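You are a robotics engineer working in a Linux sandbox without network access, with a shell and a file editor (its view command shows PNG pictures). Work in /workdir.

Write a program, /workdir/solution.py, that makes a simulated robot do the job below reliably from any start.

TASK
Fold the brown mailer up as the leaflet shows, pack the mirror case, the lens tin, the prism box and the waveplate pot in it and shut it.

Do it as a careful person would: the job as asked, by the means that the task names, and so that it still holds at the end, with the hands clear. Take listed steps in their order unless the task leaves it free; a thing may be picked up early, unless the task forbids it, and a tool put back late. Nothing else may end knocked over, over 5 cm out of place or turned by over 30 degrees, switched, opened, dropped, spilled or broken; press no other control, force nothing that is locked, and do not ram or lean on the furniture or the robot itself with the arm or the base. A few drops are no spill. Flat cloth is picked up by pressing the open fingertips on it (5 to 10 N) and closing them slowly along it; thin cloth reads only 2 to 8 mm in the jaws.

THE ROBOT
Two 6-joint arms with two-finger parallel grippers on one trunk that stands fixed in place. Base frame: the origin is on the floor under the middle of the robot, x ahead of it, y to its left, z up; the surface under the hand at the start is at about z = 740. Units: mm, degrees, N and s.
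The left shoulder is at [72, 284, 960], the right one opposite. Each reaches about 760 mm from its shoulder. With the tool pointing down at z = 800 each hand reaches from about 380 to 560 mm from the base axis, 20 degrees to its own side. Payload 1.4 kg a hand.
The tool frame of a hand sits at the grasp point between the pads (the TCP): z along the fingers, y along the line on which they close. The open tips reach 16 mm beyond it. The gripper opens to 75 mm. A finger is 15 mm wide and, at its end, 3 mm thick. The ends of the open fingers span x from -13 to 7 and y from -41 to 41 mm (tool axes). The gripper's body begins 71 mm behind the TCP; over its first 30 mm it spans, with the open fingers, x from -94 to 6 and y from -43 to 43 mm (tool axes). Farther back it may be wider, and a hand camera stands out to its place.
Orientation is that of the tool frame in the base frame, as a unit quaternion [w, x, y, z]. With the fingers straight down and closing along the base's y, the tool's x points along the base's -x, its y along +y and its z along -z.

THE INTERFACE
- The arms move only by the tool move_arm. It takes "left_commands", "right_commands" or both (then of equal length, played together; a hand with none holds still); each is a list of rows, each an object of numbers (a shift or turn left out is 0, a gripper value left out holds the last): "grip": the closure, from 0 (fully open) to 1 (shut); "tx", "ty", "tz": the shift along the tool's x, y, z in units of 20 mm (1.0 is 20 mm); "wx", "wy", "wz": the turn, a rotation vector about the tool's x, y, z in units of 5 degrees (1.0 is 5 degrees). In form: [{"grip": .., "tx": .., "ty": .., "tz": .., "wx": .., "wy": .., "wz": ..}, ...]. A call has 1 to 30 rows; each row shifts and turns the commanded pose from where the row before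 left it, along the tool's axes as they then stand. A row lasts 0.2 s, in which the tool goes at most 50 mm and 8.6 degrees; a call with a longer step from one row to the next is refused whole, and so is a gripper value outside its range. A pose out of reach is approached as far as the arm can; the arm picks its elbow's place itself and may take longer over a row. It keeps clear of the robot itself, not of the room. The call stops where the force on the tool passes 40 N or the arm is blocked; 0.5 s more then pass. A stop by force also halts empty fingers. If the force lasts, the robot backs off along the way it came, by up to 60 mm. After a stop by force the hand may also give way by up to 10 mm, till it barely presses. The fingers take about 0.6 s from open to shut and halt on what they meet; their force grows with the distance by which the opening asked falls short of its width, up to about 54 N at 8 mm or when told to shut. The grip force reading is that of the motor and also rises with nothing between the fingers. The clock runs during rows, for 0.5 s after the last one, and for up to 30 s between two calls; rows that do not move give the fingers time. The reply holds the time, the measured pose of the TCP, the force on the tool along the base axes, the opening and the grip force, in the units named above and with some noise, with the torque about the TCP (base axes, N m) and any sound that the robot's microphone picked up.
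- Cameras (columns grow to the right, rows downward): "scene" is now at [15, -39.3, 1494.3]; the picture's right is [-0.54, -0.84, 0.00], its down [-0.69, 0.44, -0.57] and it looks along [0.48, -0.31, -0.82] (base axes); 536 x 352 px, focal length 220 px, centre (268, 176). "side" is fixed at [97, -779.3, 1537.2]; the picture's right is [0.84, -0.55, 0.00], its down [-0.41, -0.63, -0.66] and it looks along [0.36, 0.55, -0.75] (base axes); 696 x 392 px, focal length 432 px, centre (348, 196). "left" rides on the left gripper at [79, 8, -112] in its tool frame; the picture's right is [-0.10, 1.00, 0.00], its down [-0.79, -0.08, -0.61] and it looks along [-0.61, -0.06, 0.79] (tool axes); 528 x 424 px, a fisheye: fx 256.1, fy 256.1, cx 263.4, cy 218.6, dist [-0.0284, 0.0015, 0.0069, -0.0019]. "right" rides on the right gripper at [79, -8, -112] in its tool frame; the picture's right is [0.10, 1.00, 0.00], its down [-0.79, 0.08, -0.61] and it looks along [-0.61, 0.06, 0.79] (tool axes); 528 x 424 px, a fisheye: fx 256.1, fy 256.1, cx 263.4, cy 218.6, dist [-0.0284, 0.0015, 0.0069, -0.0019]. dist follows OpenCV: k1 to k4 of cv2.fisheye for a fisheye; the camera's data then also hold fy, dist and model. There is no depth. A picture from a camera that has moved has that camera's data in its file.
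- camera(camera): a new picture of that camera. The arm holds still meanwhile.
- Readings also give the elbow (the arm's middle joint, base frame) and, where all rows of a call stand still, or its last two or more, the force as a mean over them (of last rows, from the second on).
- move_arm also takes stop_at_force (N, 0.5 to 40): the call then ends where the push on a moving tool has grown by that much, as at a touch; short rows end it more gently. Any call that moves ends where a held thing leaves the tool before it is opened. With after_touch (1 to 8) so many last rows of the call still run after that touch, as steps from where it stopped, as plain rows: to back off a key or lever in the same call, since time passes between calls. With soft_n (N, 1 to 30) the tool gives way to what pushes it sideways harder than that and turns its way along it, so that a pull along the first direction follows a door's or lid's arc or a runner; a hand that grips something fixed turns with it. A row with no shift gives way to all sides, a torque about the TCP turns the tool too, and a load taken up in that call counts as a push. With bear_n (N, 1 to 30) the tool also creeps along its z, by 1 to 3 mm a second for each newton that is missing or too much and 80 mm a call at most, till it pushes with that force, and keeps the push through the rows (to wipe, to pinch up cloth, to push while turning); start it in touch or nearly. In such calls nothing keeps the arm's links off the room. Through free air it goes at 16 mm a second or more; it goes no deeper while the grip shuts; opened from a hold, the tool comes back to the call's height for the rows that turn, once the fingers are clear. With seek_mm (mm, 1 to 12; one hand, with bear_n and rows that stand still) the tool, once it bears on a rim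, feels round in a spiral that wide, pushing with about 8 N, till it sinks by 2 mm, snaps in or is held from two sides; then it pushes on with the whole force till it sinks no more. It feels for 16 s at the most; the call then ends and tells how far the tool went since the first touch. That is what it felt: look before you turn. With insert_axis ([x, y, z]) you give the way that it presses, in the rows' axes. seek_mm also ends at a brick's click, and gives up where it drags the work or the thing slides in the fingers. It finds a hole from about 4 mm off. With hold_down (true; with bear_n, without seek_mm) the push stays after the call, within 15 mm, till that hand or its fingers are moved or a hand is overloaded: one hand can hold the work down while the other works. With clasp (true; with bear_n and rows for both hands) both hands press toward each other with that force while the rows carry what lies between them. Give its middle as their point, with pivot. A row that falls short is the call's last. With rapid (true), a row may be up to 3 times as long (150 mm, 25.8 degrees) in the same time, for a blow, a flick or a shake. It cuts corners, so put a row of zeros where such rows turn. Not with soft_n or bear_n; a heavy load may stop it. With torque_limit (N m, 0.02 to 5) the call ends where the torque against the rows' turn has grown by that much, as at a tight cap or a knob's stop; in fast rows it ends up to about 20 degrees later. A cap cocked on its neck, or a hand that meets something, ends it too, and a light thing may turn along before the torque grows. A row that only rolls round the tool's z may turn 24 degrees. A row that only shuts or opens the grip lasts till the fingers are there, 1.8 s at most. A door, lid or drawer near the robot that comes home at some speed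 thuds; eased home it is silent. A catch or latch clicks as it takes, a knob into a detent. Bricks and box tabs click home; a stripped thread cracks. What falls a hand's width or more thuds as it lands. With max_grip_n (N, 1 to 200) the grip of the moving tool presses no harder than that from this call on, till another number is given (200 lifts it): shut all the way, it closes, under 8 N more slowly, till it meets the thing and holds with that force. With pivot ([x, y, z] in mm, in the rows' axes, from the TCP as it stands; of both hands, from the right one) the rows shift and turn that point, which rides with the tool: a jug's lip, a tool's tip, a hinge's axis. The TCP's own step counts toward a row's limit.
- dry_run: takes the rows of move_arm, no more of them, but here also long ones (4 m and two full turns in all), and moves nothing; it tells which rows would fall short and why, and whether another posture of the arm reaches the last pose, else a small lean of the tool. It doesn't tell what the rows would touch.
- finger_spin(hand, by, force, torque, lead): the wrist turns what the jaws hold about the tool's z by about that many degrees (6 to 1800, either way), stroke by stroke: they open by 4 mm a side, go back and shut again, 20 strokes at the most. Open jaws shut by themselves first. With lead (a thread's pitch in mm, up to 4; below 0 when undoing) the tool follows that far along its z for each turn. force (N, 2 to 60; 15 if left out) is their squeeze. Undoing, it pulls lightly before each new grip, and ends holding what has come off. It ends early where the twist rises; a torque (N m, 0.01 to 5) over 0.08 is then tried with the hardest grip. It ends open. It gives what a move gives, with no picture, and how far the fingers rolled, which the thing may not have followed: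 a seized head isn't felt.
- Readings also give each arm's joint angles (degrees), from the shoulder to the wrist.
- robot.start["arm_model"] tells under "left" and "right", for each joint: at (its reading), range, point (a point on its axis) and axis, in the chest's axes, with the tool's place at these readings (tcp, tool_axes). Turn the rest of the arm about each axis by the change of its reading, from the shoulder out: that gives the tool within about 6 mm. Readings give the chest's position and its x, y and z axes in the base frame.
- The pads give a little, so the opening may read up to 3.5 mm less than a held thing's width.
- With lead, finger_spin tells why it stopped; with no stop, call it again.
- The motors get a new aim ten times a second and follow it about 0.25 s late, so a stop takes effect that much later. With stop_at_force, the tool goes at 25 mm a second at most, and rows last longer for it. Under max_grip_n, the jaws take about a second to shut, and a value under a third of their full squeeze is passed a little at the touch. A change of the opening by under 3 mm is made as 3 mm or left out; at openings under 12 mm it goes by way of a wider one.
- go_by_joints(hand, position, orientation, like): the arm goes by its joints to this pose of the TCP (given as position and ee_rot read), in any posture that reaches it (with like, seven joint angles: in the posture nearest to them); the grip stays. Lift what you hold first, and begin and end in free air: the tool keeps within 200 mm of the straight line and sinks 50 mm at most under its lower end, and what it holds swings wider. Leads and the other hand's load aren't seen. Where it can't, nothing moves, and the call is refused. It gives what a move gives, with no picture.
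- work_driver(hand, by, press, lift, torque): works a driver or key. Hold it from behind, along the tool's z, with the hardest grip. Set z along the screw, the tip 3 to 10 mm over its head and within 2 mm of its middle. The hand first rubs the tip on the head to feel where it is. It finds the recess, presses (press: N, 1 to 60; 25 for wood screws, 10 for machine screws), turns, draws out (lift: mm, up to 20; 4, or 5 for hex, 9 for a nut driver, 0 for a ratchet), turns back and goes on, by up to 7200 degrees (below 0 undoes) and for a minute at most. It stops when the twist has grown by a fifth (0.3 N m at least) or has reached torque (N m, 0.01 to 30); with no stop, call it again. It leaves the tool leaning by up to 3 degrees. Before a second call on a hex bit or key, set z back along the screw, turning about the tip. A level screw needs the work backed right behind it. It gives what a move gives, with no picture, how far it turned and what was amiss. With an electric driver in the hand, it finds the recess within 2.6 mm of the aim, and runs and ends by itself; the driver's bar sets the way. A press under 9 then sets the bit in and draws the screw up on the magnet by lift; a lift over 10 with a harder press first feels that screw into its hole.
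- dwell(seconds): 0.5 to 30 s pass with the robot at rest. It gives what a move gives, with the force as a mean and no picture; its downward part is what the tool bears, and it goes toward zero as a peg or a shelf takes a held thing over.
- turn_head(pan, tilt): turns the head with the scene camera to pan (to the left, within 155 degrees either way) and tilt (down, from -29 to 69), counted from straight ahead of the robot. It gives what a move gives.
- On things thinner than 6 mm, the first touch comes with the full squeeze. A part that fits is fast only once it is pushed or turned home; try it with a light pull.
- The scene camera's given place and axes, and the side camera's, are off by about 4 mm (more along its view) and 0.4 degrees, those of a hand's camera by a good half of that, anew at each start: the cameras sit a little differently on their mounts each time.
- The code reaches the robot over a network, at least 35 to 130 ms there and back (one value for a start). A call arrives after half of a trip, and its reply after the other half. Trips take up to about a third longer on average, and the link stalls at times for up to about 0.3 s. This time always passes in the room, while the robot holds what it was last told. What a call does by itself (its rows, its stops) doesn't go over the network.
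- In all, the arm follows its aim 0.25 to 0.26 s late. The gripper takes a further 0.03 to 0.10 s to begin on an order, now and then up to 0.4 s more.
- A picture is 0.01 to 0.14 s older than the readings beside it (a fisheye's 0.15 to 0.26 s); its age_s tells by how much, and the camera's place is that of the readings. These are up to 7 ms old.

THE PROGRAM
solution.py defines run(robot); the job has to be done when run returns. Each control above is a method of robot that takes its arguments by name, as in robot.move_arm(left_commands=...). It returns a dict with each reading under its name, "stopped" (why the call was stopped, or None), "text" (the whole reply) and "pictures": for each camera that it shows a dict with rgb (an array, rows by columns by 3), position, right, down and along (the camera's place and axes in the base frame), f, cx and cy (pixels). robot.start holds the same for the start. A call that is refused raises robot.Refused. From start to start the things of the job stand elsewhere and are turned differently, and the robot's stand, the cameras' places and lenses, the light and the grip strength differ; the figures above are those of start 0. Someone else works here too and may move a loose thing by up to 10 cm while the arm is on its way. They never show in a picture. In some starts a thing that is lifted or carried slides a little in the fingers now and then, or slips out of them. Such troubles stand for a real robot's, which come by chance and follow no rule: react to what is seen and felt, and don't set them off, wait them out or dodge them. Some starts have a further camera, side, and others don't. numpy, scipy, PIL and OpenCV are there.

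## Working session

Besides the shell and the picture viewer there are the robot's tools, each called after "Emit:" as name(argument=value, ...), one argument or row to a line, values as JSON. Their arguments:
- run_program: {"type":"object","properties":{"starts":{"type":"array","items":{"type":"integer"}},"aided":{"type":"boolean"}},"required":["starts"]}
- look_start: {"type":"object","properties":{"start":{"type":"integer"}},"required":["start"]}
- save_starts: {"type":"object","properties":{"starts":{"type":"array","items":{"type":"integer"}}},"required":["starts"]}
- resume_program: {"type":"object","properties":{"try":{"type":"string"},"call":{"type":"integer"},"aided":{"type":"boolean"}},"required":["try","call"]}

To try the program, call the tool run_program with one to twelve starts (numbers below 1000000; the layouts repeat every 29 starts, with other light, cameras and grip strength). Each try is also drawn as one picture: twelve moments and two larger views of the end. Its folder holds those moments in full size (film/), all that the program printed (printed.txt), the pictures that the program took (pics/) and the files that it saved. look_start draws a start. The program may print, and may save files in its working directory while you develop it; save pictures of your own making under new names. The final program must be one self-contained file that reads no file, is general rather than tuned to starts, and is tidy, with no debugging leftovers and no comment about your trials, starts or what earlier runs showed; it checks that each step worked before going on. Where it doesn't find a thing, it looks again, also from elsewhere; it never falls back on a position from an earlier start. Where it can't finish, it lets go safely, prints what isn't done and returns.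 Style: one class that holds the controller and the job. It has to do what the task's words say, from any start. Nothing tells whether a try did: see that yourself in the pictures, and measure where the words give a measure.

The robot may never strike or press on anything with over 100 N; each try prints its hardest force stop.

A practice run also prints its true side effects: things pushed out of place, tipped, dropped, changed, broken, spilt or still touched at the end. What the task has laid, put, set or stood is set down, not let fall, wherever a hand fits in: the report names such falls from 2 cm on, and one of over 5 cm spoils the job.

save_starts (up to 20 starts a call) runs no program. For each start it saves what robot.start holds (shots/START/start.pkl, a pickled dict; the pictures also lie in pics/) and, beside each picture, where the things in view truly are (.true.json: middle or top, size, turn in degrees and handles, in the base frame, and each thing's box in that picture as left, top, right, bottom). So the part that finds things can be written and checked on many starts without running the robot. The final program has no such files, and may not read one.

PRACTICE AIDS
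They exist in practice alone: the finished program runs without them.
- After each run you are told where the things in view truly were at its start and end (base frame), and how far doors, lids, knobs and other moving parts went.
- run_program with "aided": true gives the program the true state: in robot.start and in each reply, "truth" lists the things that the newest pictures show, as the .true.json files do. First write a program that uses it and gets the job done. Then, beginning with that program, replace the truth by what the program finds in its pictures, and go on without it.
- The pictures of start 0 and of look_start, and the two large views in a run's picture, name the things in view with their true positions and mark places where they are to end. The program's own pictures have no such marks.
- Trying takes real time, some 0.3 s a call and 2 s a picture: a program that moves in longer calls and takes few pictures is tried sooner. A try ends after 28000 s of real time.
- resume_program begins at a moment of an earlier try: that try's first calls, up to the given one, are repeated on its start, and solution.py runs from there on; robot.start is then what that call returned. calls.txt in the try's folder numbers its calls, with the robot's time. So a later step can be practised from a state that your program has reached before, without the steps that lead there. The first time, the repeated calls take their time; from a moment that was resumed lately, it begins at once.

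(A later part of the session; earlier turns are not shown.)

```bash
cd /workdir && cat src/a_head.py src/b_arm.py
```

```text
"""Folds a roll-end mailer from its flat blank, packs four things in it and shuts it.

Units are mm, degrees and N. The mailer frame has its origin on the table under the middle
of the mailer's floor, +Y toward the lid, +X to the right of that and +Z up.
"""
import re
from itertools import product
from types import SimpleNamespace

import cv2
import numpy as np
from scipy.ndimage import gaussian_filter1d
from scipy.optimize import least_squares
from scipy.spatial.transform import Rotation

HANDS = ('left', 'right')
SIDE = {'left': -1, 'right': 1}
OTHER = {'left': 'right', 'right': 'left'}
TABLE = 740.0
CARD = 3.0
TIP = 16.0
WORLD = np.eye(4)
PLATE = (165, 0, 890)     # just ahead of the front edge of the plate that the arms stand on
MAP_LOW, MAP_SIZE, MAP_STEP = np.array([100., -800.]), (800, 1600), 4.     # the map of the table

JOINTS = [0, 1, 3, 4, 5, 6]                                  # the readings that are real joints
PLAY = np.array([.18, .6, .35, .38, .3, .33])                # how far friction leaves each joint behind
STIFFNESS = np.array([72., 72., 72., 9., 9., 9.]) * 1000     # N mm per radian
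FLEX = .11                                                   # what the links add to the motors' give
# Errors of an arm's readings: joint zeros, tilt of its foot, sag of two joints, seat of its camera.
ERROR_MEAN = np.r_[np.zeros(8), .15, .6, np.zeros(6)]
ERROR_SPREAD = np.r_[[4.] * 6, .7, .7, .15, .2, 2.5, 2.5, 3., .3, .3, .3]

# The mailer's panels: the panel each hangs on, a point of the crease, the crease's axis and the corners.
PANELS = {
    'floor': (None, None, None, [(-108.2, -66.4), (108.2, -66.4), (108.2, 66.4), (-108.2, 66.4)]),
    'front wall': ('floor', (0, -66.4), (-1, 0), [(-104.8, -129), (104.8, -129), (104.8, -66.4), (-104.8, -66.4)]),
    'back wall': ('floor', (0, 66.4), (1, 0), [(-104.8, 66.4), (104.8, 66.4), (104.8, 129), (-104.8, 129)]),
    'lid': ('back wall', (0, 129), (1, 0), [(-96.6, 129), (96.6, 129), (96.6, 258.6), (-96.6, 258.6)]),
    'tuck flap': ('lid', (0, 258.6), (1, 0), [(-92.3, 258.6), (92.3, 258.6), (91.8, 302), (87, 311), (77, 315.6),
                                              (-77, 315.6), (-87, 311), (-91.8, 302)]),
}
SIDE_PANELS = {
    'front ear': ('front wall', [(104.8, -69.5), (104.8, -127.2), (142, -124.8), (167, -111.3), (167, -69.5)]),
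    'back ear': ('back wall', [(104.8, 69.5), (104.8, 127.2), (142, 124.8), (167, 111.3), (167, 69.5)]),
    'outer wall': ('floor', [(108.2, -68), (108.2, 68), (171.2, 68), (171.2, -68)]),
    'wall top': ('outer wall', [(171.2, -63.6), (171.2, 63.6), (178, 63.6), (178, -63.6)]),
    'inner wall': ('wall top', [(178, -63.4), (178, 63.4), (238.8, 60.7), (238.8, -60.7)]),
    'wing': ('lid', [(96.6, 131), (96.6, 252.5), (150.7, 233.5), (150.7, 186.7), (134.8, 158.5), (117, 139.3)]),
}
PANELS.update({f'{hand} {name}': (parent if parent in PANELS else f'{hand} {parent}', (side * corners[0][0], 0),
                                  (0, -side), np.multiply(corners, (side, 1)))
               for hand, side in SIDE.items() for name, (parent, corners) in SIDE_PANELS.items()})
MIDDLE = (0, 60, 0)       # the middle of the flat blank
# The lies [x, y, yaw] at which the mailer is worked on: sideways, by the hand at its front, and with the lid at the back.
SIDEWAYS = {'right': np.array([395., -40., -12.]), 'left': np.array([395., 40., 192.])}
UPRIGHT = np.array([380., 0., -90.])
# Views of the flat blank for the left hand: x, y, z, heading, lean ahead and lean outward.
FIRST_VIEWS = [(310, 150, 884, 0, 10, 0), (330, 100, 834, -75, 0, 0), (310, 120, 810, -20, -15, 0), (400, 120, 840, -30, 0, 25)]
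SECOND_VIEWS = [(330, 60, 830, -75, 0, 0), (370, 170, 820, -15, -5, 40), (400, 20, 860, -90, 0, 25), (300, 40, 830, 0, -15, 0)]

# The things: length, width, whether round, colour against the table's, and the size of the white label.
THINGS = {
    'prism box': (58, 40, False, (1.05, .3, .25), (48, 31)),
    'waveplate pot': (42, 42, True, (1.45, 1.45, 1.45), (28, 28)),
    'mirror case': (52, 52, False, (.3, .55, 1.1), (41, 41)),
    'lens tin': (48, 48, True, (1.05, 1.05, 1.15), (33, 33)),
}
HEIGHT = 18.
SHADE = 9.                # what changes more slowly than over this length is taken for shade
# Where each thing is lowered into the mailer (X, Y), to which Y it is then eased, and the hand's pitch.
SLOTS = {
    'prism box': (-26, 23, 29, 35),
    'waveplate pot': (26, 27, 33, 35),
    'mirror case': (33, -26, -23, 19),
    'lens tin': (-34, -28, -26, 19),
}

# Cut edges of the right half of the flat blank, anticlockwise.
OUTLINE = [
    [(11, -129), (104, -129)],
    [(106, -127.2), (142, -124.8), (167, -111.3), (167, -73)],
    [(180, -63.4), (238.8, -60.7), (238.8, -48)],
    [(238.8, -22), (238.8, 22)],
    [(238.8, 48), (238.8, 60.7), (180, 63.4)],
    [(167, 73), (167, 111.3), (142, 124.8), (115, 126.7)],
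    [(117, 139.3), (134.8, 158.5), (150.7, 186.7), (150.7, 233.5), (98, 252)],
    [(92.3, 262), (91.8, 300)],
    [(77, 315.6), (0, 315.6)],
]


def pose(place=(0, 0, 0), axes=np.eye(3)):
    matrix = np.eye(4)
    matrix[:3, :3], matrix[:3, 3] = axes, place
    return matrix


def turn(x=0., y=0., z=0.):
    """The rotation matrix of a rotation vector in degrees."""
    return cv2.Rodrigues(np.radians(np.array([x, y, z], float)))[0]


def turn_of(axes):
    """The rotation vector, in degrees, of a rotation matrix."""
    return np.degrees(Rotation.from_matrix(axes[:3, :3]).as_rotvec())


def shift(values):
    """The pose of three shifts and a rotation vector."""
    return pose(values[:3], turn(*values[3:]))


def flat(x, y, yaw):
    """The frame of something that lies on the table."""
    return pose((x, y, TABLE), turn(z=yaw))


def yaw_of(frame):
    return np.degrees(np.arctan2(frame[1, 0], frame[0, 0]))


def wrap(angle, period=360):
    return (angle + period / 2) % period - period / 2


def inverse(frame):
    return pose(-frame[:3, :3].T @ frame[:3, 3], frame[:3, :3].T)


def apply(frame, points):
    return np.asarray(points, float) @ frame[:3, :3].T + frame[:3, 3]


def unit(vector):
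    vector = np.asarray(vector, float)
    return vector / (np.linalg.norm(vector, axis=-1, keepdims=True) + 1e-12)


def polar(angle):
    return np.array([np.cos(np.radians(angle)), np.sin(np.radians(angle))])


def lean(heading, x=0., y=0.):
    """Tool axes: fingers down, the gripper's body toward the heading, then leant toward x and y."""
    return turn(-y, x) @ turn(z=heading) @ np.diag([-1., 1., -1.])


def aim(point, axes, force=(0, 0, 0), width=None, finger=0.):
    """A waypoint: a fingertip at a point, pushing with a force. finger is the tip's y on the tool."""
    place = np.asarray(point, float) - axes @ (0, finger, TIP)
    return SimpleNamespace(pose=pose(place, axes), force=np.asarray(force, float), width=width)


def blend(first, second, share):
    """The waypoint part of the way from one waypoint to another."""
    a, b = first.pose, second.pose
    axes = a[:3, :3] @ turn(*share * turn_of(inverse(a) @ b))
    tips = apply(a, (0, 0, TIP)) * (1 - share) + apply(b, (0, 0, TIP)) * share
    return aim(tips, axes, first.force * (1 - share) + second.force * share,
               first.width * (1 - share) + second.width * share)


def swept(hinge, axis, angle, radius, behind=0.):
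    """A point on a panel that has turned up about a hinge, or behind it, and the panel's normal there.

    axis is the level direction in which the panel points at an angle of zero.
    """
    (cos, sin), axis, up = polar(angle), np.asarray(axis, float), np.array([0, 0, 1.])
    along, normal = cos * axis + sin * up, cos * up - sin * axis
    return hinge + radius * along - behind * normal, normal, along


def camera_pose(picture):
    axes = np.array([picture['right'], picture['down'], picture['along']]).T
    return pose(picture['position'], Rotation.from_matrix(axes).as_matrix())


def project(picture, camera, points):
    """The pixels of points, which are given in the same frame as the camera's pose."""
    seen = (points - camera[:3, 3]) @ camera[:3, :3]
    if picture.get('model') == 'fisheye':
        radius = np.hypot(seen[..., 0], seen[..., 1]) + 1e-9
        angle = np.arctan2(radius, seen[..., 2])
        bent = angle * np.polyval([*picture['dist'][::-1], 1], angle ** 2)
        scale = np.where(angle < 1.4, bent / radius, 1e3)
    else:
        scale = 1 / np.maximum(seen[..., 2], 1e-3)
    focal = (picture['f'], picture.get('fy', picture['f']))
    return seen[..., :2] * scale[..., None] * focal + (picture['cx'], picture['cy'])


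def rays(picture, camera, pixels):
    """The directions in which a camera sees these pixels."""
    focal = (picture['f'], picture.get('fy', picture['f']))
    plane = (np.asarray(pixels, float) - (picture['cx'], picture['cy'])) / focal
    depth = np.ones(plane.shape[:-1])
    if picture.get('model') == 'fisheye':
        angle = bent = np.linalg.norm(plane, axis=-1) + 1e-9
        for _ in range(5):
            angle = bent / np.polyval([*picture['dist'][::-1], 1], angle ** 2)
        depth = bent / np.tan(angle)
    return unit(np.concatenate([plane, depth[..., None]], -1)) @ camera[:3, :3].T


def on_level(picture, camera, pixels, height):
    """Where the rays of these pixels meet a level plane."""
    directions = rays(picture, camera, pixels)
    return camera[:3, 3] + directions * (height - camera[2, 3]) / np.minimum(directions[..., 2:], -1e-3)


def top_view(picture, camera, low, size, step, level=TABLE):
    """The picture laid onto a level plane, in square pixels from a low corner on: columns along x, rows along y."""
    x, y = np.meshgrid(*[start + step * np.arange(int(length / step)) for start, length in zip(low, size)])
    pixels = project(picture, camera, np.stack([x, y, np.full(x.shape, level)], -1))
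    image = cv2.remap(picture['rgb'].astype(np.float32), np.clip(pixels, -9, 9999).astype(np.float32), None, cv2.INTER_CUBIC)
    return np.maximum(image, 0) + 4


def cast(camera, points, level=TABLE):
    """Where a camera sees these points against a level plane."""
    eye = camera[:3, 3]
    return eye[:2] + (points[..., :2] - eye[:2]) * (eye[2] - level) / (eye[2] - points[..., 2:])


def fill(image, corners, value=1):
    """Paints the convex hull of corners given in pixels."""
    cv2.fillConvexPoly(image, cv2.convexHull(np.round(np.multiply(corners, 16)).astype(np.int32)), value, shift=4)


def blur(image, sigma):
    return cv2.GaussianBlur(image.astype(np.float32), (0, 0), sigma)


def grow(mask, radius):
    return cv2.distanceTransform((~mask).astype(np.uint8), cv2.DIST_L2, 5) <= radius


def footprint(name, place=(0, 0, 0), margin=0.):
    """Points round a thing that lies at a place [x, y, yaw]."""
    length, width, is_round = THINGS[name][:3]
    if is_round:
        points = (length / 2 + margin) * polar(np.arange(0, 360, 15)).T
    else:
        points = np.array([(1, 1), (-1, 1), (-1, -1), (1, -1)]) * (length / 2 + margin, width / 2 + margin)
    return points @ turn(z=place[2])[:2, :2].T + place[:2]


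def thing_template(name, yaw, drift, step):
    """How a thing looks in a top view at the level of its top, as logarithms. Its foot lies off by drift."""
    colour, label = THINGS[name][3:]
    size = int(80 / step) | 1
    image = np.ones((size * 4, size * 4, 3), np.float32)
    top = footprint(name, (0, 0, yaw))
    label = np.array([(1, 1), (-1, 1), (-1, -1), (1, -1)]) * label / 2 @ turn(z=yaw)[:2, :2].T
    for corners, paint in ((np.r_[top, top + drift], np.minimum(colour, 1.15) * .62), (top, colour),
                           (label, [1.45] * 3), (label * .7, [1.15] * 3)):
        fill(image, corners * 4 / step + size * 2 - .5, np.array(paint, float).tolist())
    image = np.log(blur(cv2.resize(image, (size, size), interpolation=cv2.INTER_AREA), 1))
    return image - blur(image, SHADE / step)


def creases(**values):
    """Values by the names of the panels."""
    return {name.replace('_', ' '): value for name, value in values.items()}


def panel_frames(angles):
    """Where each panel of the flat blank has got to, in the mailer frame, with the creases at these angles."""
    frames = {}
    for name, (parent, crease, axis, _) in PANELS.items():
        frames[name] = frames.get(parent, WORLD)
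        if angles.get(name):
            axes, point = turn(*np.multiply(axis, angles[name])), np.array([*crease, CARD / 2])
            frames[name] = frames[parent] @ pose(point - axes @ point, axes)
    return frames


def panel_corners(angles):
    """The corners of both faces of each panel."""
    return [apply(frame, [(x, y, z) for x, y in PANELS[name][3] for z in (0, CARD)])
            for name, frame in panel_frames(angles).items()]


def panel_distances(angles, points):
    """How far points are from the nearest panel."""
    distances = []
    for name, frame in panel_frames(angles).items():
        local, outline = apply(inverse(frame), points), np.array(PANELS[name][3])
        distances.append(np.linalg.norm(local - np.clip(local, (*outline.min(0), 0), (*outline.max(0), CARD)), axis=-1))
    return np.min(distances, 0)


def outline_points(step=4):
    """Points on the top of the flat blank's cut edges, and the edges' outward normals."""
    points, normals = [], []
    for line in OUTLINE:
        for a, b in zip(np.array(line[:-1], float), np.array(line[1:], float)):
            length, along = np.linalg.norm(b - a), unit(b - a)
            for distance in np.linspace(3, length - 3, int((length - 6) / step) + 1):
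                points.append([*(a + distance * along), CARD])
                normals.append([along[1], -along[0], 0])
    return [np.r_[half, np.multiply(half, (-1, 1, 1))] for half in (points, normals)]


class MailerPacker:
    """Drives the two arms and does the job. A step that cannot be done raises a RuntimeError."""

    def __init__(self, robot):
        self.robot = robot
        self.now = robot.start
        self.arms = {hand: self.new_arm(hand) for hand in HANDS}
        self.mailer = flat(420, 0, 0)   # the mailer frame in the base frame
        self.angles = {}          # how far the mailer's creases are folded
        self.eye_error = np.zeros(6)   # how the scene camera sits off its given pose
        self.side = 1             # -1 while waypoints are mirrored, for the mailer's other side
        self.views = []           # where the hand cameras stood over the flat blank
        self.lies = []            # the places [x, y, yaw] at which the flat blank has lain
        self.things = {}          # the places [x, y, yaw] of the things that are not packed yet
        self.packed = []
        self.clutter = []         # spots that look like card but are not the mailer
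        self.first = 'right'      # the hand at the blank's front while it lies sideways
        self.holder = None        # the hand that holds the mailer by its front wall
        self.carrying = False
        self.heard = ''
        for hand in HANDS:
            self.resync(hand)
< truncated lines 328-439 >
...rame[:3, :3] @ point.force, width=point.width)

    def move(self, paths, frame=None, mm=35., degrees=6., still=0):
        """Takes hands through their waypoints together, in straight lines, by so many mm and degrees a row at most.

        Waypoints are in the mailer frame unless another is given. Tells whether nothing stopped the move.
        """
        count = max(map(len, paths.values()))
        routes = {}
        for hand, path in paths.items():
            arm = self.arms[hand]
            routes[hand] = route = [SimpleNamespace(pose=self.true_chain(hand, arm.joints)[0], force=arm.force, width=arm.width)]
            for point in path + path[-1:] * (count - len(path)):
                route.append(self.in_base(point, frame))
                route[-1].width = route[-2].width if point.width is None else point.width
        steps = {hand: [(self.arms[hand].joints,)] for hand in paths}
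        for leg in range(count):
            legs = {hand: route[leg:leg + 2] for hand, route in routes.items()}
            size = max(max(np.linalg.norm(b.pose[:3, 3] - a.pose[:3, 3]) / mm, np.linalg.norm(b.force - a.force) / 3,
                           np.linalg.norm(turn_of(inverse(a.pose) @ b.pose)) / degrees) for a, b in legs.values())
            for hand, (a, b) in legs.items():
                for share in np.linspace(0, 1, int(size - 1e-3) + 2)[1:]:
                    step = blend(a, b, share)
                    joints, miss = self.solve(hand, step.pose, steps[hand][-1][0])
                    if miss > 6:
                        raise RuntimeError(f'the {hand} hand cannot reach {step.pose[:3, 3].round()}')
                    steps[hand].append((joints, step.force, step.width))
        return self.send({hand: [self.command(hand, *step) for step in route[1:] + route[-1:] * still]
                          for hand, route in steps.items()})

    def spheres(self, hand, joints):
        """Spheres [x, y, z, radius] that together hold an arm at these joints."""
        tool, points, directions = self.true_chain(hand, joints)
        half = self.arms[hand].width / 2
        housing = points[4] + 64 * directions[4] * np.sign(directions[4] @ (points[4] - points[5]))
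        wrist, palm, camera, bracket, *fingers = apply(tool, [
            (-44, 0, -200), (-44, 0, -95), (84, 0, -116), (0, 0, -120),
            (-30, -half - 10, -60), (-30, half + 10, -60), (0, -half, 8), (0, half, 8)])
        links = [(points[1], 42, points[2], 42), (points[2], 42, points[3], 42), (points[3], 42, housing, 40),
                 (points[4], 40, points[5], 42), (points[5], 42, palm, 52), (camera, 22, bracket, 12),
                 (fingers[0], 36, fingers[2], 10), (fingers[1], 36, fingers[3], 10)]
        return np.concatenate([np.linspace((*a, first), (*b, second), 7) for a, first, b, second in links])

    def clearance(self, hand, postures, obstacle):
        """How far an arm keeps from the mailer, the things on the table and some spheres, in each of these postures."""
        spheres = np.array([self.spheres(hand, joints) for joints in postures])
        points = spheres[..., :3]
        apart = (np.linalg.norm(points[:, :, None] - obstacle[:, :3], axis=-1) - obstacle[:, 3]).min(-1)
        card = panel_distances(self.angles, apply(inverse(self.mailer), points))
        return (np.min([apart, card, points[..., 2] - TABLE - HEIGHT], 0) - spheres[..., 3]).min(1)

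    def swing(self, goals, frame=None, still=0):
        """Takes hands by their joints to a waypoint each, and lifts the arms on the way as far as they need it."""
        routes, widths = {}, {}
        for hand, goal in goals.items():
            goal, start = self.in_base(goal, frame), self.arms[hand].joints
            end, miss = self.posture(hand, goal.pose)
            if miss > 6:
                raise RuntimeError(f'the {hand} hand cannot reach {goal.pose[:3, 3].round()}')
            other = self.spheres(OTHER[hand], self.arms[OTHER[hand]].joints)
            wanted, tried = min(25, self.clearance(hand, [start, end], other).min() - 3), []
            for lifts in sorted(product(range(0, 37, 12), repeat=2), key=sum):
                corners = [start, *(np.array([start, end]) - np.outer(lifts, np.eye(6)[1])), end]
                route = np.concatenate([np.linspace(a, b, int(np.ceil(np.abs(b - a).max() / 5)) + 1)[1:]
                                        for a, b in zip(corners, corners[1:])] + [[end]])
                tried.append((self.clearance(hand, route, other).min(), route))
                if tried[-1][0] >= wanted:
                    break
            gap, routes[hand] = max(tried, key=lambda entry: entry[0])
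            widths[hand] = self.arms[hand].width if goal.width is None else goal.width
            self.remark(gap < 8, f'swing {hand} gap {gap:.0f} wanted {wanted:.0f} lifts {lifts}')
        rows = max(map(len, routes.values())) + still
        return self.send({hand: [self.command(hand, route[min(row, len(route) - 1)], np.zeros(3), widths[hand])
                                 for row in range(rows)] for hand, route in routes.items()})

    def command(self, hand, joints, force, width):
        """The pose to ask for, so that the soft arm reaches these joints and pushes with this force."""
        arm = self.arms[hand]
        before = arm.command
        tool, points, directions = self.chain(hand, joints)
        torques = (np.cross(apply(tool, (0, 0, TIP)) - points, force) * directions).sum(1)
        arm.slack = np.clip(arm.slack + (joints - arm.joints) / .05, -1, 1)
        asked = joints + arm.slack * PLAY + np.degrees(torques / STIFFNESS)
        arm.command = self.chain(hand, np.clip(asked, *(arm.limits + (.3, -.3)).T))[0]
        arm.joints, arm.force, arm.width = joints, force, width
        return before, arm.command, width

    def send(self, commands):
        """Plays commands in as many rows and calls as they take. Tells whether nothing stopped them."""
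        commands = {hand: list(route) for hand, route in commands.items()}
        while commands[next(iter(commands))]:
            rows, owners = {hand: [] for hand in commands}, []
            for index, together in enumerate(zip(*commands.values())):
                changes = [inverse(before) @ after for before, after, _ in together]
                parts = int(max(max(np.linalg.norm(change[:3, 3]) / 48, np.linalg.norm(turn_of(change)) / 8.3)
                                for change in changes)) + 1
                if len(owners) + parts > 30:
                    break
                owners += [index] * parts
                for hand, change, (_, _, width) in zip(commands, changes, together):
                    spin = turn_of(change) / parts
                    for part in range(parts):
                        values = np.r_[turn(*-part * spin) @ change[:3, 3] / parts / 20, spin / 5,
                                       np.clip(1 - width / 75, 0, 1)]
                        rows[hand].append(dict(zip(('tx', 'ty', 'tz', 'wx', 'wy', 'wz', 'grip'), values.tolist())))
            reply = self.call('move_arm', **{hand + '_commands': part for hand, part in rows.items()})
            lost = re.search(r'row (\d+).*left the tool', reply['stopped'] or '')
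            if (reply['stopped'] and (self.carrying or not lost)) or any('out of reach' in key for key in reply):
                for hand in HANDS:
                    self.resync(hand)
                return False
            done = owners[min(int(lost[1]), len(owners)) - 1] if lost else owners[-1] + 1
            for hand, route in commands.items():
                del route[:done]
                if lost:
                    route[0] = (self.read_tool(hand), *route[0][1:])
            if lost and len(commands) == 1:
                idle = OTHER[hand]
                self.send({idle: [(self.read_tool(idle), self.arms[idle].command, self.arms[idle].width)]})
        return True

    def guide(self, paths, axes, frame=None, **pace):
        """Goes through waypoints one by one, and makes up along these axes for what the soft arms are off at each."""
        frame = self.work() if frame is None else frame
        offsets = {hand: np.zeros(3) for hand in paths}
        for points in zip(*paths.values()):
            for _ in range(2):
                self.move({hand: [SimpleNamespace(pose=pose(offsets[hand]) @ point.pose, force=point.force, width=point.width)]
                           for hand, point in zip(paths, points)}, frame, **pace)
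                misses = [(apply(point.pose, (0, 0, TIP)) - apply(inverse(frame) @ self.tool(hand), (0, 0, TIP))) * axes
                          for hand, point in zip(paths, points)]
                for hand, miss in zip(paths, misses):
                    offsets[hand] = np.clip(offsets[hand] + .7 * miss, -12, 12)
                if np.abs(misses).max() < 4:
                    break
            self.note('guide %s' % offsets[hand].round(), *paths)

    def reaches(self, hand, waypoint, frame=WORLD):
        """Whether a hand gets to a waypoint with ease, and keeps clear of the robot there."""
        target = frame @ waypoint.pose
        joints, miss = self.posture(hand, target)
        low, high = self.arms[hand].limits.T
        wrist, camera = apply(target, [(-44, 0, -250), (98, 0, -116)])
        return (miss < .5 and (joints > low + 5).all() and (joints < high - 5).all() and joints[2] > 33
                and np.hypot(*(wrist - self.arms[hand].points[0])[:2]) > 190 and camera[0] > PLATE[0])

    def facing(self, hand, point):
        """The direction and the distance of a point from an arm's foot."""
        away = (np.asarray(point)[..., :2] - self.arms[hand].points[0][:2]).T
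        return np.degrees(np.arctan2(away[1], away[0])).T, np.hypot(*away).T

    def home(self, *hands):
        """Takes hands that are in free air out to their sides, clear of the scene camera's view."""
        self.swing({hand: aim((240, -SIDE[hand] * 470, 970), lean(-SIDE[hand] * 30), width=75)
                    for hand in hands or HANDS}, WORLD)

    # ------------------------------------------------------------------ the flat blank

    def look(self, hand):
        """A picture from a hand's camera, with the camera's true pose in the base frame."""
        picture = self.call('camera', camera=hand)['pictures'][hand]
        picture['mount'] = inverse(self.read_tool(hand)) @ camera_pose(picture)
        picture['joints'] = self.read_joints(hand)
        return picture, self.tool(hand) @ picture['mount'] @ shift(self.arms[hand].errors[10:])

    @staticmethod
    def card_edges(picture, camera, points, normals, reach):
        """Searches across the expected cut edges for the step from brown card to the table."""
        image = cv2.GaussianBlur(picture['rgb'].astype(np.float32), (0, 0), .6)
        pixels = project(picture, camera, points)
        along = unit(project(picture, camera, points + np.cross((0, 0, .5), normals)) - pixels)
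        across = along[:, ::-1] * (1, -1)
        across *= np.sign((across * (project(picture, camera, points + normals / 2) - pixels)).sum(1))[:, None]
        offsets = np.arange(-reach - 6, reach + 6.1, .5)
        line = pixels[:, None] + across[:, None] * offsets[:, None]
        profile = np.mean([cv2.remap(image, (line + side * along[:, None]).astype(np.float32), None,
                                     cv2.INTER_LINEAR) for side in (-1, 0, 1)], 0)
        smooth = gaussian_filter1d(profile, 1.5, axis=1) + 5
        inside, outside = smooth[:, 4:-20], smooth[:, 20:-4]
        warmth = outside[..., 0] / outside[..., 2]
        likely = ((inside[..., 0] / inside[..., 2] > 1.22 * warmth) & (inside[..., 0] > 45)
                  & (outside.mean(-1) > .55 * inside.mean(-1)))
        fall = -gaussian_filter1d(profile, 1.5, axis=1, order=1)[:, 12:-12]
        fall = (fall[..., 0] - .7 * np.median(warmth[likely] if likely.any() else 1) * fall[..., 2]) / inside[..., 0]
        each = np.arange(len(points))
        best = np.clip(np.where(likely, fall, 0).argmax(1), 1, fall.shape[1] - 2)
        before, peak, after = (fall[each, best + i] for i in (-1, 0, 1))
        found = likely[each, best] & (peak > .02) & (peak > before) & (peak > after)
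        distance = offsets[12:-12][best] + .25 * (before - after) / np.minimum(before - 2 * peak + after, -1e-9)
        return found, (pixels + across * distance[:, None])[found], across[found]

    def fit_blank(self, picture, camera, reaches=(25, 18, 10, 6, 4, 3, 3)):
        """Refines a camera's pose in the mailer frame on the flat blank's outline; counts the points that fit."""
        points, normals = outline_points()
        for reach in reaches:
            found, edges, across = self.card_edges(picture, camera, points, normals, reach)
            for _ in range(5):
                misses = [((project(picture, camera @ shift(change), points[found]) - edges) * across).sum(1)
                          for change in np.r_[np.zeros((1, 6)), .01 * np.eye(6)]]
                slopes = (np.array(misses[1:]) - misses[0]) / .01
                weighted = slopes / (1 + (misses[0] / max(.5, reach / 6)) ** 2)
                damping = np.diag([.01] * 3 + [.1] * 3)
                camera = camera @ shift(-np.linalg.solve(weighted @ slopes.T + damping, weighted @ misses[0]))
        return camera, int((np.abs(misses[0]) < .5).sum())

    def fit_arms(self):
        """Finds the arms' errors and the blank's places that explain all views of the blank."""
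        guesses = np.ravel(self.lies)

        def misses(values):
            errors, lies = dict(zip(HANDS, values[:32].reshape(2, 16))), values[32:].reshape(-1, 3)
            result = [(errors[hand] - ERROR_MEAN) / ERROR_SPREAD for hand in HANDS]
            result.append(((lies - guesses.reshape(-1, 3)) / (8, 8, .7)).ravel())
            for hand, lie, picture, camera in self.views:
                seen = flat(*lies[lie]) @ camera @ inverse(picture['mount'] @ shift(errors[hand][10:]))
                change = inverse(seen) @ self.true_chain(hand, picture['joints'], errors[hand])[0]
                result.append(np.r_[change[:3, 3] / .6, turn_of(change) / .12])
            return np.concatenate(result)

        start = np.r_[self.arms['left'].errors, self.arms['right'].errors, guesses]
        fit = least_squares(misses, start, loss='soft_l1', f_scale=2.5, max_nfev=25, ftol=1e-4)
        for hand, errors in zip(HANDS, fit.x[:32].reshape(2, 16)):
            self.arms[hand].errors = errors
        self.placed = flat(*fit.x[-3:])
        return fit

    def view_blank(self, hand):
        """Takes a view of the flat blank with a hand's camera and learns from it."""
        picture, camera = self.look(hand)
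        camera, count = self.fit_blank(picture, inverse(self.mailer) @ camera)
        if count < 90:
            return False
        self.views.append((hand, len(self.lies) - 1, picture, camera))
        self.fit_arms()
        self.mailer = self.placed
        return True
```

```bash
cd /workdir && sed -n 20,140p src/b_arm.py
```

```text
        self.carrying = False
        self.heard = ''
        for hand in HANDS:
            self.resync(hand)

    # ------------------------------------------------------------------ arms

    def new_arm(self, hand):
        model = self.now['arm_model'][hand]
        chest = pose(self.now['chest position'], np.array(self.now['chest axes']).T)
        axes = unit(np.array(model['axis'])[JOINTS] @ chest[:3, :3].T)
        cross = np.cross(np.eye(3), axes[:, None])
        tool = pose(model['tcp'], Rotation.from_matrix(np.array(model['tool_axes']).T).as_matrix())
        return SimpleNamespace(zero=np.array(model['at'])[JOINTS], limits=np.array(model['range'])[JOINTS],
                               points=apply(chest, np.array(model['point'])[JOINTS]), axes=axes,
                               cross=cross, tool=chest @ tool, errors=ERROR_MEAN.copy(), width=75.)

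    def chain(self, hand, joints):
        """The tool's pose as the robot reads it at these joints, and the joints' points and axes."""
        arm = self.arms[hand]
        angles = np.radians(joints - arm.zero)[:, None, None]
        turns = np.eye(3) + np.sin(angles) * arm.cross + (1 - np.cos(angles)) * (arm.cross @ arm.cross)
        axes, place, points, directions = np.eye(3), np.zeros(3), np.zeros((6, 3)), np.zeros((6, 3))
        for i in range(6):
            points[i], directions[i] = axes @ arm.points[i] + place, axes @ arm.axes[i]
            axes = axes @ turns[i]
            place = points[i] - axes @ arm.points[i]
        return pose(place, axes) @ arm.tool, points, directions

    def true_chain(self, hand, joints, errors=None):
        """The same for the true tool, which the errors of the readings put elsewhere."""
        arm = self.arms[hand]
        errors = arm.errors if errors is None else errors
        tool, points, directions = self.chain(hand, joints + errors[:6])
        lever = apply(tool, (-30, 0, -150)) - points[2:4]
        weight = .015 * (lever[:, 1] * directions[2:4, 0] - lever[:, 0] * directions[2:4, 1])
        sag = np.r_[0, 0, -errors[8:10] * weight, 0, 0]
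        tool, points, directions = self.chain(hand, joints + errors[:6] + sag)
        tilt = turn(*errors[6:8])
        foot = pose(arm.points[0] - tilt @ arm.points[0], tilt)
        return foot @ tool, apply(foot, points), directions @ tilt.T

    def solve(self, hand, target, joints, chain=None):
        """The joints nearest to a pose of the tool, and by how much the fingertips miss it."""
        low, high = (self.arms[hand].limits + (1.5, -1.5)).T
        low[2] = 28
        chain = chain or self.true_chain
        for _ in range(30):
            tool, points, directions = chain(hand, joints)
            tip = apply(tool, (0, 0, TIP))
            miss = np.r_[apply(target, (0, 0, TIP)) - tip, turn_of(target[:3, :3] @ tool[:3, :3].T) / 2]
            slopes = np.r_[np.radians(np.cross(directions, tip - points).T), directions.T / 2]
            free = np.ones(6)
            for _ in range(2):
                usable = slopes * free
                step = np.linalg.solve(usable.T @ usable + .002 * np.eye(6), usable.T @ miss)
                free *= ~((joints <= low) & (step < 0) | (joints >= high) & (step > 0))
            if np.abs(step).max() < .01:
                break
            joints = np.clip(joints + step * min(1, 15 / np.abs(step).max()), low, high)
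        return joints, np.linalg.norm(miss)

    def posture(self, hand, target):
        """Solves for a pose of the tool from the arm's usual posture, wherever the arm is now."""
        away = apply(target, (-44, 0, -190))[:2] - self.arms[hand].points[0][:2]
        bearing = np.degrees(np.arctan2(away[1], away[0]))
        pitch = np.degrees(np.arctan2(target[:2, 2] @ unit(away), -target[2, 2]))
        rest = turn(z=-bearing) @ turn(*pitch * polar(bearing + 90)) @ target[:3, :3]
        roll = np.clip(np.degrees(np.arctan2(rest[1, 0], -rest[0, 0])), -115, 115)
        return self.solve(hand, target, np.array([SIDE[hand] * bearing, 25, 95, 55, 90, SIDE[hand] * roll]))

    def read_tool(self, hand):
        w, x, y, z = self.now[hand + '_ee_rot']
        return pose(self.now[hand + '_position'], Rotation.from_quat([x, y, z, w]).as_matrix())

    def read_joints(self, hand):
        joints = np.array(self.now[hand + '_joint angles'])[JOINTS]
        return self.solve(hand, self.read_tool(hand), joints, self.chain)[0]

    def tool(self, hand):
        """The true pose of the tool in the base frame."""
        joints = self.read_joints(hand)
        strain = self.solve(hand, self.arms[hand].command, joints, self.chain)[0] - joints
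        return self.true_chain(hand, joints - FLEX * strain)[0]

    def tip(self, hand):
        """The point between the fingertips in the mailer frame."""
        return apply(inverse(self.work()) @ self.tool(hand), (0, 0, TIP))

    def miss(self, hand):
        """How far the fingertips are from their last waypoint, in the mailer frame."""
        wanted = self.true_chain(hand, self.arms[hand].joints)[0]
        return self.tip(hand) - apply(inverse(self.work()) @ wanted, (0, 0, TIP))

    def work(self):
        """The mailer frame, mirrored to the side that is being worked on."""
        return self.mailer @ np.diag([self.side, 1., 1., 1.])

    def resync(self, hand):
        """Takes where the arm has got to as its command, as the robot does after a stop."""
        arm = self.arms[hand]
        arm.command, arm.joints = self.read_tool(hand), self.read_joints(hand)
        arm.force, arm.slack = np.zeros(3), np.zeros(6)

    def call(self, name, **arguments):
        reply = getattr(self.robot, name)(**arguments)
        if 'left_position' in reply:
            self.now = reply
        self.heard += ' '.join(re.findall(r'heard: (.*)', reply['text']))
        return reply

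    def in_base(self, point, frame=None):
        """A waypoint of a frame, by default the mailer's, in the base frame."""
        frame = self.work() if frame is None else frame
        mirror = np.diag([1., np.sign(np.linalg.det(frame)), 1., 1.])
        return SimpleNamespace(pose=frame @ point.pose @ mirror, force=frame[:3, :3] @ point.force, width=point.width)

    def move(self, paths, frame=None, mm=35., degrees=6., still=0):
        """Takes hands through their waypoints together, in straight lines, by so many mm and degrees a row at most.

        Waypoints are in the mailer frame unless another is given. Tells whether nothing stopped the move.
```

```bash
cd /workdir && cat src/c_fold.py
```

```text
    # ------------------------------------------------------------------ holding the mailer

    def assign(self, worker):
        """Mirrors the waypoints for this hand to work on its own side. Gives it and the holding hand."""
        self.side = SIDE[worker]
        return worker, OTHER[worker]

    def hold(self, hand, point, axes, force, **spreads):
        """Pins the mailer to the table with shut fingertips, and looks whether it still lies as it did."""
        for _ in range(3):
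            self.swing({hand: aim((*point[:2], 125), axes, width=0)})
            self.move({hand: [aim(np.add(point, (0, 0, 12)), axes)]})
            self.move({hand: [aim(point, axes), aim(point, axes, (0, 0, -force))]}, mm=5)
            if self.locate(place=6, **spreads) and abs(self.miss(hand)[2]) < 10:
                return
            self.rise(hand, height=125)
        raise RuntimeError('the mailer cannot be held down')

    def rise(self, *hands, height=110.):
        """Takes the load off the fingertips and lifts them straight up."""
        paths = {}
        for hand in hands:
            tool = self.true_chain(hand, self.arms[hand].joints)[0]
            x, y, z = apply(tool, (0, 0, TIP))
            paths[hand] = [aim((x, y, level), tool[:3, :3]) for level in (z + 3, max(TABLE + height, z + 3))]
        self.move(paths, WORLD)

    @staticmethod
    def pinching(height=35., force=(0, 0, 0), width=0., y=-67.):
        """The waypoint of the hand that holds the mailer by its front wall."""
        return aim((-68, y, height), lean(0, -10, -1), force, width)

    def pinch(self, hand):
        """Takes the front wall between the fingers and presses it down. Tells whether the wall is in them."""
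        self.swing({hand: self.pinching(120, width=44, y=-72)})
        self.move({hand: [self.pinching(width=44)]})
        self.move({hand: [self.pinching()]}, still=3)
        self.note('pinch', hand)
        if .8 < self.now[hand + '_width'] < 4.5 and abs(self.miss(hand)[2]) < 10:
            self.move({hand: [self.pinching(force=(0, 0, -15))]})
            if self.locate(place=4, back_wall=3, front_wall=2):
                return True
        self.unpinch(hand)
        self.locate(back_wall=5, front_wall=3)
        return False

    def unpinch(self, hand):
        self.move({hand: [self.pinching()]})
        self.move({hand: [self.pinching(width=30)]}, still=2)
        self.move({hand: [self.pinching(120, width=30)]})

    def withdraw(self, hand):
        """Takes a hand that is above the mailer over to its own side."""
        self.swing({hand: aim((SIDE[hand] * self.side * 230, -60, 150), lean(90))})

    def carry(self, hand, goal):
        """Slides the mailer, which a hand holds by its front wall, to a place [x, y, yaw]."""
        start = np.r_[self.mailer[:2, 3], yaw_of(self.mailer)]
        change = np.r_[goal[:2] - start[:2], wrap(goal[2] - start[2])]
        mirror = np.diag([self.side, 1., 1., 1.])
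        path = [self.pinching() for _ in range(8)]
        for i, point in enumerate(path):
            point.pose = inverse(self.work()) @ flat(*start + change * (i + 1) / 8) @ mirror @ point.pose
        self.move({hand: [self.pinching()] + path}, mm=20, degrees=4, still=1)
        self.mailer = flat(*goal)
        self.move({hand: [self.pinching(force=(0, 0, -15))]})

    # ------------------------------------------------------------------ folding

    def loosen_walls(self, worker):
        """Creases the front and back walls a little, so that fingertips fit under both ends of the blank."""
        worker, holder = self.assign(worker)

        def holding(pull=0., press=17.):
            return aim((-10, 105, 5), lean(0, 0, 25), (0, -pull, -press))

        def lifting(angle, push=0., lift=0., radius=195.4, down=0.):
            point, normal, along = swept((-35, 66.4, 1.5), (0, -1, 0), angle, radius)
            return aim(point, lean(0, 0, angle / 2 - 12), lift * normal - push * along - (0, 0, down), 30, -15)

        def hooking(tilt, angle, radius, slant, push):
            hinge = swept((-35, 66.4, 1.5), (0, -1, 0), tilt, 132.8)[0]
            point, normal, _ = swept(hinge, (0, -1, 0), tilt + angle, radius, 4)
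            return aim(point, lean(0, 0, slant), push * normal, 0)

        self.hold(holder, (-10, 105, 5), lean(0, 0, 25), 17)
        for push in (8, 9, 10, 11):
            self.swing({worker: aim((-35, -150, 70), lean(0, 0, -10), width=30)})
            self.move({worker: [lifting(4, radius=204)]})
            self.move({worker: [lifting(0, radius=201), lifting(0, radius=201, down=3), lifting(0, 4, down=3),
                                lifting(0, push, down=1)], holder: [holding()] * 3 + [holding(4)]}, mm=4, still=1)
            self.note('edge', worker)
            for angle in (4, 8, 16, 24, 28):
                self.move({worker: [lifting(angle, push, min(2, .7 + angle / 9))]}, mm=8)
                self.note('lift', worker)
                if self.miss(worker)[1] > 20:
                    break
            else:
                break
            self.move({worker: [lifting(angle + 8)], holder: [holding()]})
        else:
            raise RuntimeError('the front edge slips off the fingertip')
        self.move({worker: [lifting(22, 6, 1.2), lifting(14, 4, .6), lifting(7, 2), lifting(7, radius=215)],
                   holder: [holding(3), holding()]}, mm=12)
        self.move({worker: [aim((-35, y, z), lean(0, 0, -52), width=0) for y, z in ((-150, 25), (-142, 5), (-116, 5))]},
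                  mm=12)
        hook = ((15, 3, 46, -52, 1.2), (25, 10, 45, -52, 3), (25, 30, 45, -55, 5), (25, 50, 47, -50, 5),
                (25, 62, 48, -45, 5))
        self.move({worker: [hooking(*row) for row in hook], holder: [holding(row[-1] / 2) for row in hook]}, mm=12)
        self.note('hook', worker)
        self.move({worker: [hooking(20, 45, 48, -50, 1.5), hooking(6, 32, 48, -55, 0), hooking(6, 25, 90, -55, 0)],
                   holder: [holding()]}, mm=15)
        self.rise(holder, height=30)
        self.rise(worker, height=90)

    def fold_back_wall(self, holder):
        """Overfolds the back wall, with the lid on it, so that it springs back to upright."""
        holder, worker = self.assign(holder)

        def pushing(angle, radius, slant, push, inward=0.):
            point, normal, along = swept((0, 66.4, 1.5), (0, 1, 0), angle, radius, 4)
            return aim(point, lean(0, 0, slant), push * normal - inward * along, 0)

        self.swing({worker: aim((0, 340, 80), lean(0, 0, 50))})
        self.hold(holder, (-30, -15, 5), lean(0, 0, -38), 17, front_wall=10, back_wall=8)
        self.move({worker: [aim((0, y, z), lean(0, 0, 55)) for y, z in ((335, 25), (330, 5), (303, 5))]}, mm=12)
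        self.move({worker: [pushing(*row) for row in (
            (12, 236, 55, .6), (22, 232, 55, 1), (35, 228, 57, 1.2), (50, 215, 60, 1.2), (65, 190, 60, 1.4),
            (75, 130, 55, 1.9), (82, 50, 48, 4), (100, 50, 38, 5), (120, 50, 30, 5), (130, 50, 25, 5, 1))]}, mm=17)
        self.note('BW 130', worker)
        self.move({holder: [aim((-30, y, z), lean(0, 0, slant)) for y, z, slant in (
            (-15, 6, -38), (-25, 22, -40), (-140, 95, -45), (-260, 120, -35))]}, mm=25)
        self.move({worker: [pushing(142, 50, 20, 7, 1.5), pushing(152, 50, 18, 8, 1.5)]}, mm=12)
        self.call('dwell', seconds=20)
        self.note('BW max', worker)
        self.move({worker: [pushing(*row) for row in (
            (140, 50, 20, 4, 1), (120, 50, 30, 2.5, 1), (100, 50, 35, 1), (85, 50, 45, 0), (65, 62, 50, 0))]}, mm=15)
        self.move({worker: [aim((0, 190, 80), lean(0, 0, 40))]})
        self.note('BW rest')

    def fold_front_wall(self, worker):
        worker, holder = self.assign(worker)

        def pushing(angle, radius, slant, push):
            point, normal, _ = swept((10, -66.4, 1.5), (0, -1, 0), angle, radius, 4)
            return aim(point, lean(0, 0, slant), push * normal, 0)

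        self.hold(holder, (-30, 6, 5), lean(0, 0, 5), 19, back_wall=3)
        self.swing({worker: aim((10, -165, 70), lean(0, 0, -52), width=0)})
        self.move({worker: [aim((10, y, 6), lean(0, 0, -52)) for y in (-145, -115)]}, mm=20)
        self.move({worker: [pushing(*row) for row in (
            (35, 52, -55, 3), (60, 52, -52, 5), (90, 54, -42, 5), (120, 54, -42, 5), (150, 54, -42, 8))]}, mm=12)
        self.call('dwell', seconds=20)
        self.note('FW max', worker, holder)
        self.move({worker: [pushing(130, 54, -42, 3), pushing(100, 54, -42, 1.5), pushing(70, 54, -45, 0),
                            aim((60, -200, 130), lean(0, 0, -35))]}, mm=15)
        self.rise(holder, height=110)
        self.note('FW rest')

    def fold_ears(self, worker):
        """Overfolds the two ears of one side, so that they spring back to square."""
        def pushing(end, angle, heading, x, y, behind, push=1.5):
            along, normal = polar(angle) * (1, -end), polar(angle)[::-1] * (-1, -end)
            point = (104.8, end * 66.4) + 45 * along - behind * normal
            return aim((*point, 26), lean(heading, x, y), (*push * normal, 0), 0)

        self.swing({worker: aim((215, 60, 110), lean(50, 36, 5), width=0)})
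        self.move({worker: [aim((200, 110, 50), lean(50, 36, 5)), pushing(1, -38, 54, 36, 6, 7, 0)]})
        self.move({worker: [pushing(1, *row) for row in (
            (0, 51, 38, 0, 7), (30, 49, 37, 0, 8), (60, 36, 37, -10, 9), (90, 35, 35, -15, 9),
            (125, 20, 24, -20, 8), (148, 16, 22, -26, 7))]}, mm=12)
        self.call('dwell', seconds=10)
        self.note('back ear', worker)
        self.move({worker: [pushing(1, 125, 20, 24, -20, 8, .7), pushing(1, 95, 35, 35, -15, 9, 0),
                            pushing(1, 70, 36, 37, -10, 9, 0), aim((200, -10, 90), lean(35, 25, -10))]}, mm=20)
        self.move({worker: [aim((150, -105, 90), lean(30, 5, -14)), pushing(-1, -38, 30, 5, -14, 8, 0)]})
        self.move({worker: [pushing(-1, *row) for row in (
            (0, 36, 3, -15, 6), (45, 35, 14, -14, 7), (90, 35, 20, 0, 9), (125, 30, 20, 7, 8),
            (146, 27, 20, 9, 7))]}, mm=12)
        self.call('dwell', seconds=10)
        self.note('front ear', worker)
        self.move({worker: [pushing(-1, 125, 30, 20, 7, 8, .7), pushing(-1, 95, 35, 20, 0, 9, 0),
                            pushing(-1, 70, 35, 18, -5, 9, 0), aim((200, -30, 120), lean(45, 10, 0))]}, mm=20)

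    @staticmethod
    def rolling(point, x, y, width=0., force=(0, 0, 0)):
        """A waypoint for the inner fingertip of a hand that straddles a side wall."""
        return aim(point, lean(90, x, y), force, width, width / 2)

    def outer_wall(self, angle, radius, x, y, push):
        point, normal, _ = swept((108.2, -10, 1.5), (1, 0, 0), angle, radius, 4)
        return self.rolling(point, x, y, 0, push * normal)

    def raise_side(self, worker, holder):
        """Tips the mailer up by its front wall, slips a fingertip under a side flap and raises that."""
        self.swing({worker: self.rolling((275, -15, 70), 52, -5)})
        self.move({holder: [self.pinching(), self.pinching(62, y=-63)],
                   worker: [self.rolling((265, -15, z), 52, -5) for z in (30, 6)]}, mm=15, still=1)
        self.move({worker: [self.rolling((233, -15, 6), 52, -5)],
                   holder: [self.pinching(62, (.7, 0, 0), y=-63)]}, mm=12)
        self.note('under', worker, holder)
        self.move({holder: [self.pinching(force=(1.5, 0, 0)), self.pinching(force=(1.5, 0, -16))],
                   worker: [self.outer_wall(12, 122, 52, -5, .8)]}, mm=8)
        self.note('down', worker, holder)
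        self.move({worker: [self.outer_wall(*row, 1.3) for row in (
            (25, 120, 50, -5), (45, 117, 42, -10), (70, 110, 30, -15), (88, 105, 20, -20))]}, mm=12)
        self.note('O up', worker)
        self.move({worker: [self.outer_wall(70, 112, 30, -15, .6), self.outer_wall(45, 120, 42, -10, 0),
                            self.rolling((250, 0, 120), 40, 0)]}, mm=20)

    def square_back_wall(self, worker):
        """Nudges the lid forward by its wing till the back wall is upright; friction in the crease keeps it so."""
        def behind(x, y, push=0.):
            return aim((x, y, 112), lean(90, 42, -6), (0, -push, 0), 0)

        self.move({worker: [behind(215, 60), behind(190, 122), behind(128, 122)]})
        self.move({worker: [behind(128, 70, .5)]}, mm=10, still=3)
        self.note('nudge', worker)
        self.move({worker: [behind(128, 80), behind(128, 100)]}, mm=4)
        self.move({worker: [behind(200, 100), behind(240, 20)]}, mm=25)

    def roll_side(self, worker):
        """Stands an outer wall up, rolls the inner wall over the ears and pulls its tabs into their slots."""
        def topping(angle, behind, width, push):
            point, normal, _ = swept((108.2, -3, 64.5), (1, 0, 0), angle, 33, behind)
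            return self.rolling(point, 20, -20, width, push * normal)

        def lowering(angle, slant, radius, push, margin):
            point, normal, _ = swept((101.4, -3, 64.5), (1, 0, 0), angle, radius, 1.5)
            return self.rolling(point, slant, -20, (110 + margin - point[0]) / polar(slant)[0], (0, 0, push * normal[2]))

        def squeezing(height, pull=0., width=None, x=104.8):
            return aim((x, -3, height), lean(90, 0, -20), (0, 0, -pull), width)

        self.swing({worker: self.rolling((275, -15, 80), 48, -8)})
        self.move({worker: [self.outer_wall(15, 150, 48, -8, 0), self.outer_wall(24, 115, 46, -10, 0)]})
        self.move({worker: [self.outer_wall(*row) for row in (
            (55, 108, 38, -12, .8), (72, 102, 30, -15, 1.4), (89, 96, 20, -20, 1.8))]}, mm=12)
        self.move({worker: [topping(*row) for row in (
            (100, 4, 0, 3.5), (120, 4, 30, 4), (145, 3.5, 56, 4), (165, 3, 56, 4), (182, 2, 56, 4))]}, mm=6, still=1)
        self.note('T', worker)
        self.move({worker: [lowering(*row) for row in (
            (200, 17, 35, 4, 5), (220, 10, 42, 3, 4), (235, 5, 52, 2, 4), (242, 0, 59, 1, 4))]}, mm=5, still=1)
        self.note('I', worker)
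        self.move({worker: [squeezing(14, 0, 24, 98)]}, still=2)
        self.move({worker: [squeezing(17, 0, 8)]}, still=6)
        self.note('pinch', worker)
        self.move({worker: [squeezing(*row) for row in ((14, 5), (12, 9), (10, 13), (8, 17))]}, mm=1, still=2)
        self.note('drag', worker)
        self.move({worker: [squeezing(10), squeezing(10, 0, 25)]}, still=3)
        self.move({worker: [aim((104.8, -35, 110), lean(90, 0, -20))]})

    def hold_wall(self, holder):
        """Pins the mailer by the top of a side wall, clear of the lid's way."""
        self.hold(holder, (-105.5, -5, 68), lean(90, -30, -5), 26, lid=2)

    def fold_wing(self, worker):
        """Overfolds a wing of the upright lid, so that it springs back to just past square."""
        def pushing(angle, heading, x, y, push, behind=4.):
            cos, sin = polar(angle)
            point = (96.6 + 38 * cos + behind * sin, 68 - 2.5 * push * cos - 38 * sin + behind * cos, 104)
            return aim(point, lean(heading, x, y), (-push * sin, -push * cos, 0), 0)

        self.swing({worker: aim((215, 20, 120), lean(65, 45, 0), width=0)})
        self.move({worker: [aim((180, 88, 108), lean(65, 50, 8)), pushing(-20, 65, 50, 10, 0)]})
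        self.move({worker: [pushing(*row) for row in (
            (0, 65, 50, 12, 2.5), (30, 65, 50, 14, 3.8), (60, 60, 50, 12, 3.8), (90, 55, 48, 5, 3.8),
            (120, 40, 48, -3, 3.8), (150, 22, 46, -18, 3.8), (168, 13, 40, -33, 4, 3))]}, mm=8)
        self.call('dwell', seconds=8)
        self.note('wing max', worker)
        self.move({worker: [pushing(150, 22, 46, -18, 2.5), pushing(120, 40, 48, -3, .8), pushing(85, 55, 48, 5, 0),
                            aim((200, -10, 130), lean(60, 40, 0))]}, mm=15)

    def fold_tuck(self, worker):
        """Takes the tuck flap by its faces and folds it, while the lid bends back out of the way."""
        def gripping(lid, tuck, width, depth=33., pull=0.):
            hinge, normal, _ = swept((20, 68, 64.5), (0, 1, 0), 90 + lid, 129.6)
            point = swept(hinge, (0, 1, 0), 90 + lid + tuck, depth)[0]
            return aim(point, turn(lid + tuck) @ lean(180, 45), -pull * normal, width)

        above = gripping(0, 0, 60, 80)
        self.swing({worker: aim((200, 0, 250), lean(130, 40, 0), width=60)})
        self.move({worker: [above, gripping(0, 0, 60)]})
        self.move({worker: [gripping(0, 0, 0)]}, still=3)
        self.note('tuck grip', worker)
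        self.move({worker: [gripping(-.41 * tuck, tuck, 0, pull=3) for tuck in (15, 40, 65, 90, 110)]}, mm=10, degrees=4,
                  still=3)
        self.note('tuck max', worker)
        self.move({worker: [gripping(-35, 85, 0, pull=1.5), gripping(-22, 60, 0)]}, mm=10)
        self.move({worker: [gripping(-22, 60, 40)]}, still=2)
        self.move({worker: [gripping(-22, 60, 40, 85), aim((220, 20, 230), lean(130, 40, 0))]})

    def shut_lid(self, worker):
        """Draws the lid down with one fingertip, while the other keeps the tuck flap folded till it is inside."""
        def hooking(lid, inset, out, tilt, width, push=0., behind=1.5, squeeze=0.):
            point, normal, along = swept((0, 68, 64.5), (0, 1, 0), 90 + lid, 129.6 - inset, behind)
            axes = turn(tilt) @ lean(180, out)
            return aim(point - 7 * axes[:, 0], axes, push * normal - squeeze * along, width, -width / 2)

        def spanning(lid, tuck, push, squeeze):
            ahead, below = 42 * polar(tuck)
            rise = np.degrees(np.arcsin(below / 52))
            return hooking(lid, 52 * polar(rise)[0] - ahead, 25, lid - 90 + rise, 52, push, squeeze=squeeze)

        self.swing({worker: aim((200, 60, 280), lean(150, 40, 0), width=75)})
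        self.move({worker: [hooking(-22, -45, 45, 0, 75, behind=12), hooking(-22, 12, 45, 0, 75, behind=12)]})
        self.guide({worker: [hooking(*row) for row in (
            (-5, 16, 40, 0, 75, 1), (20, 16, 32, -5, 75, 1.8), (46, 15, 27, -12, 75, 1.8), (46, 15, 27, -12, 52, 1.8))]
            + [spanning(*row) for row in (
                (47, 75, 1.5, 2.5), (49, 95, 1.2, 4), (52, 110, 1.2, 5), (62, 112, 1.2, 5), (71, 108, 1.2, 5))]},
            (0, 1, 1), mm=8, degrees=4)
        self.move({worker: [spanning(71, 100, 0, 0), aim((0, -45, 150), lean(180, 25, -15), width=60)]}, mm=10)

    def press_lid(self, worker):
        def pressing(y, height, force=0.):
            return aim((0, y, height), lean(150, 15, -5), (0, 0, -force), 0)

        self.swing({worker: pressing(-40, 160)})
        self.move({worker: [pressing(-45, 100, 3), pressing(-50, 68, 5), pressing(-50, 68, 8)]}, mm=8, still=2)
        self.note('pressed', worker)
        self.rise(worker, height=140)
```

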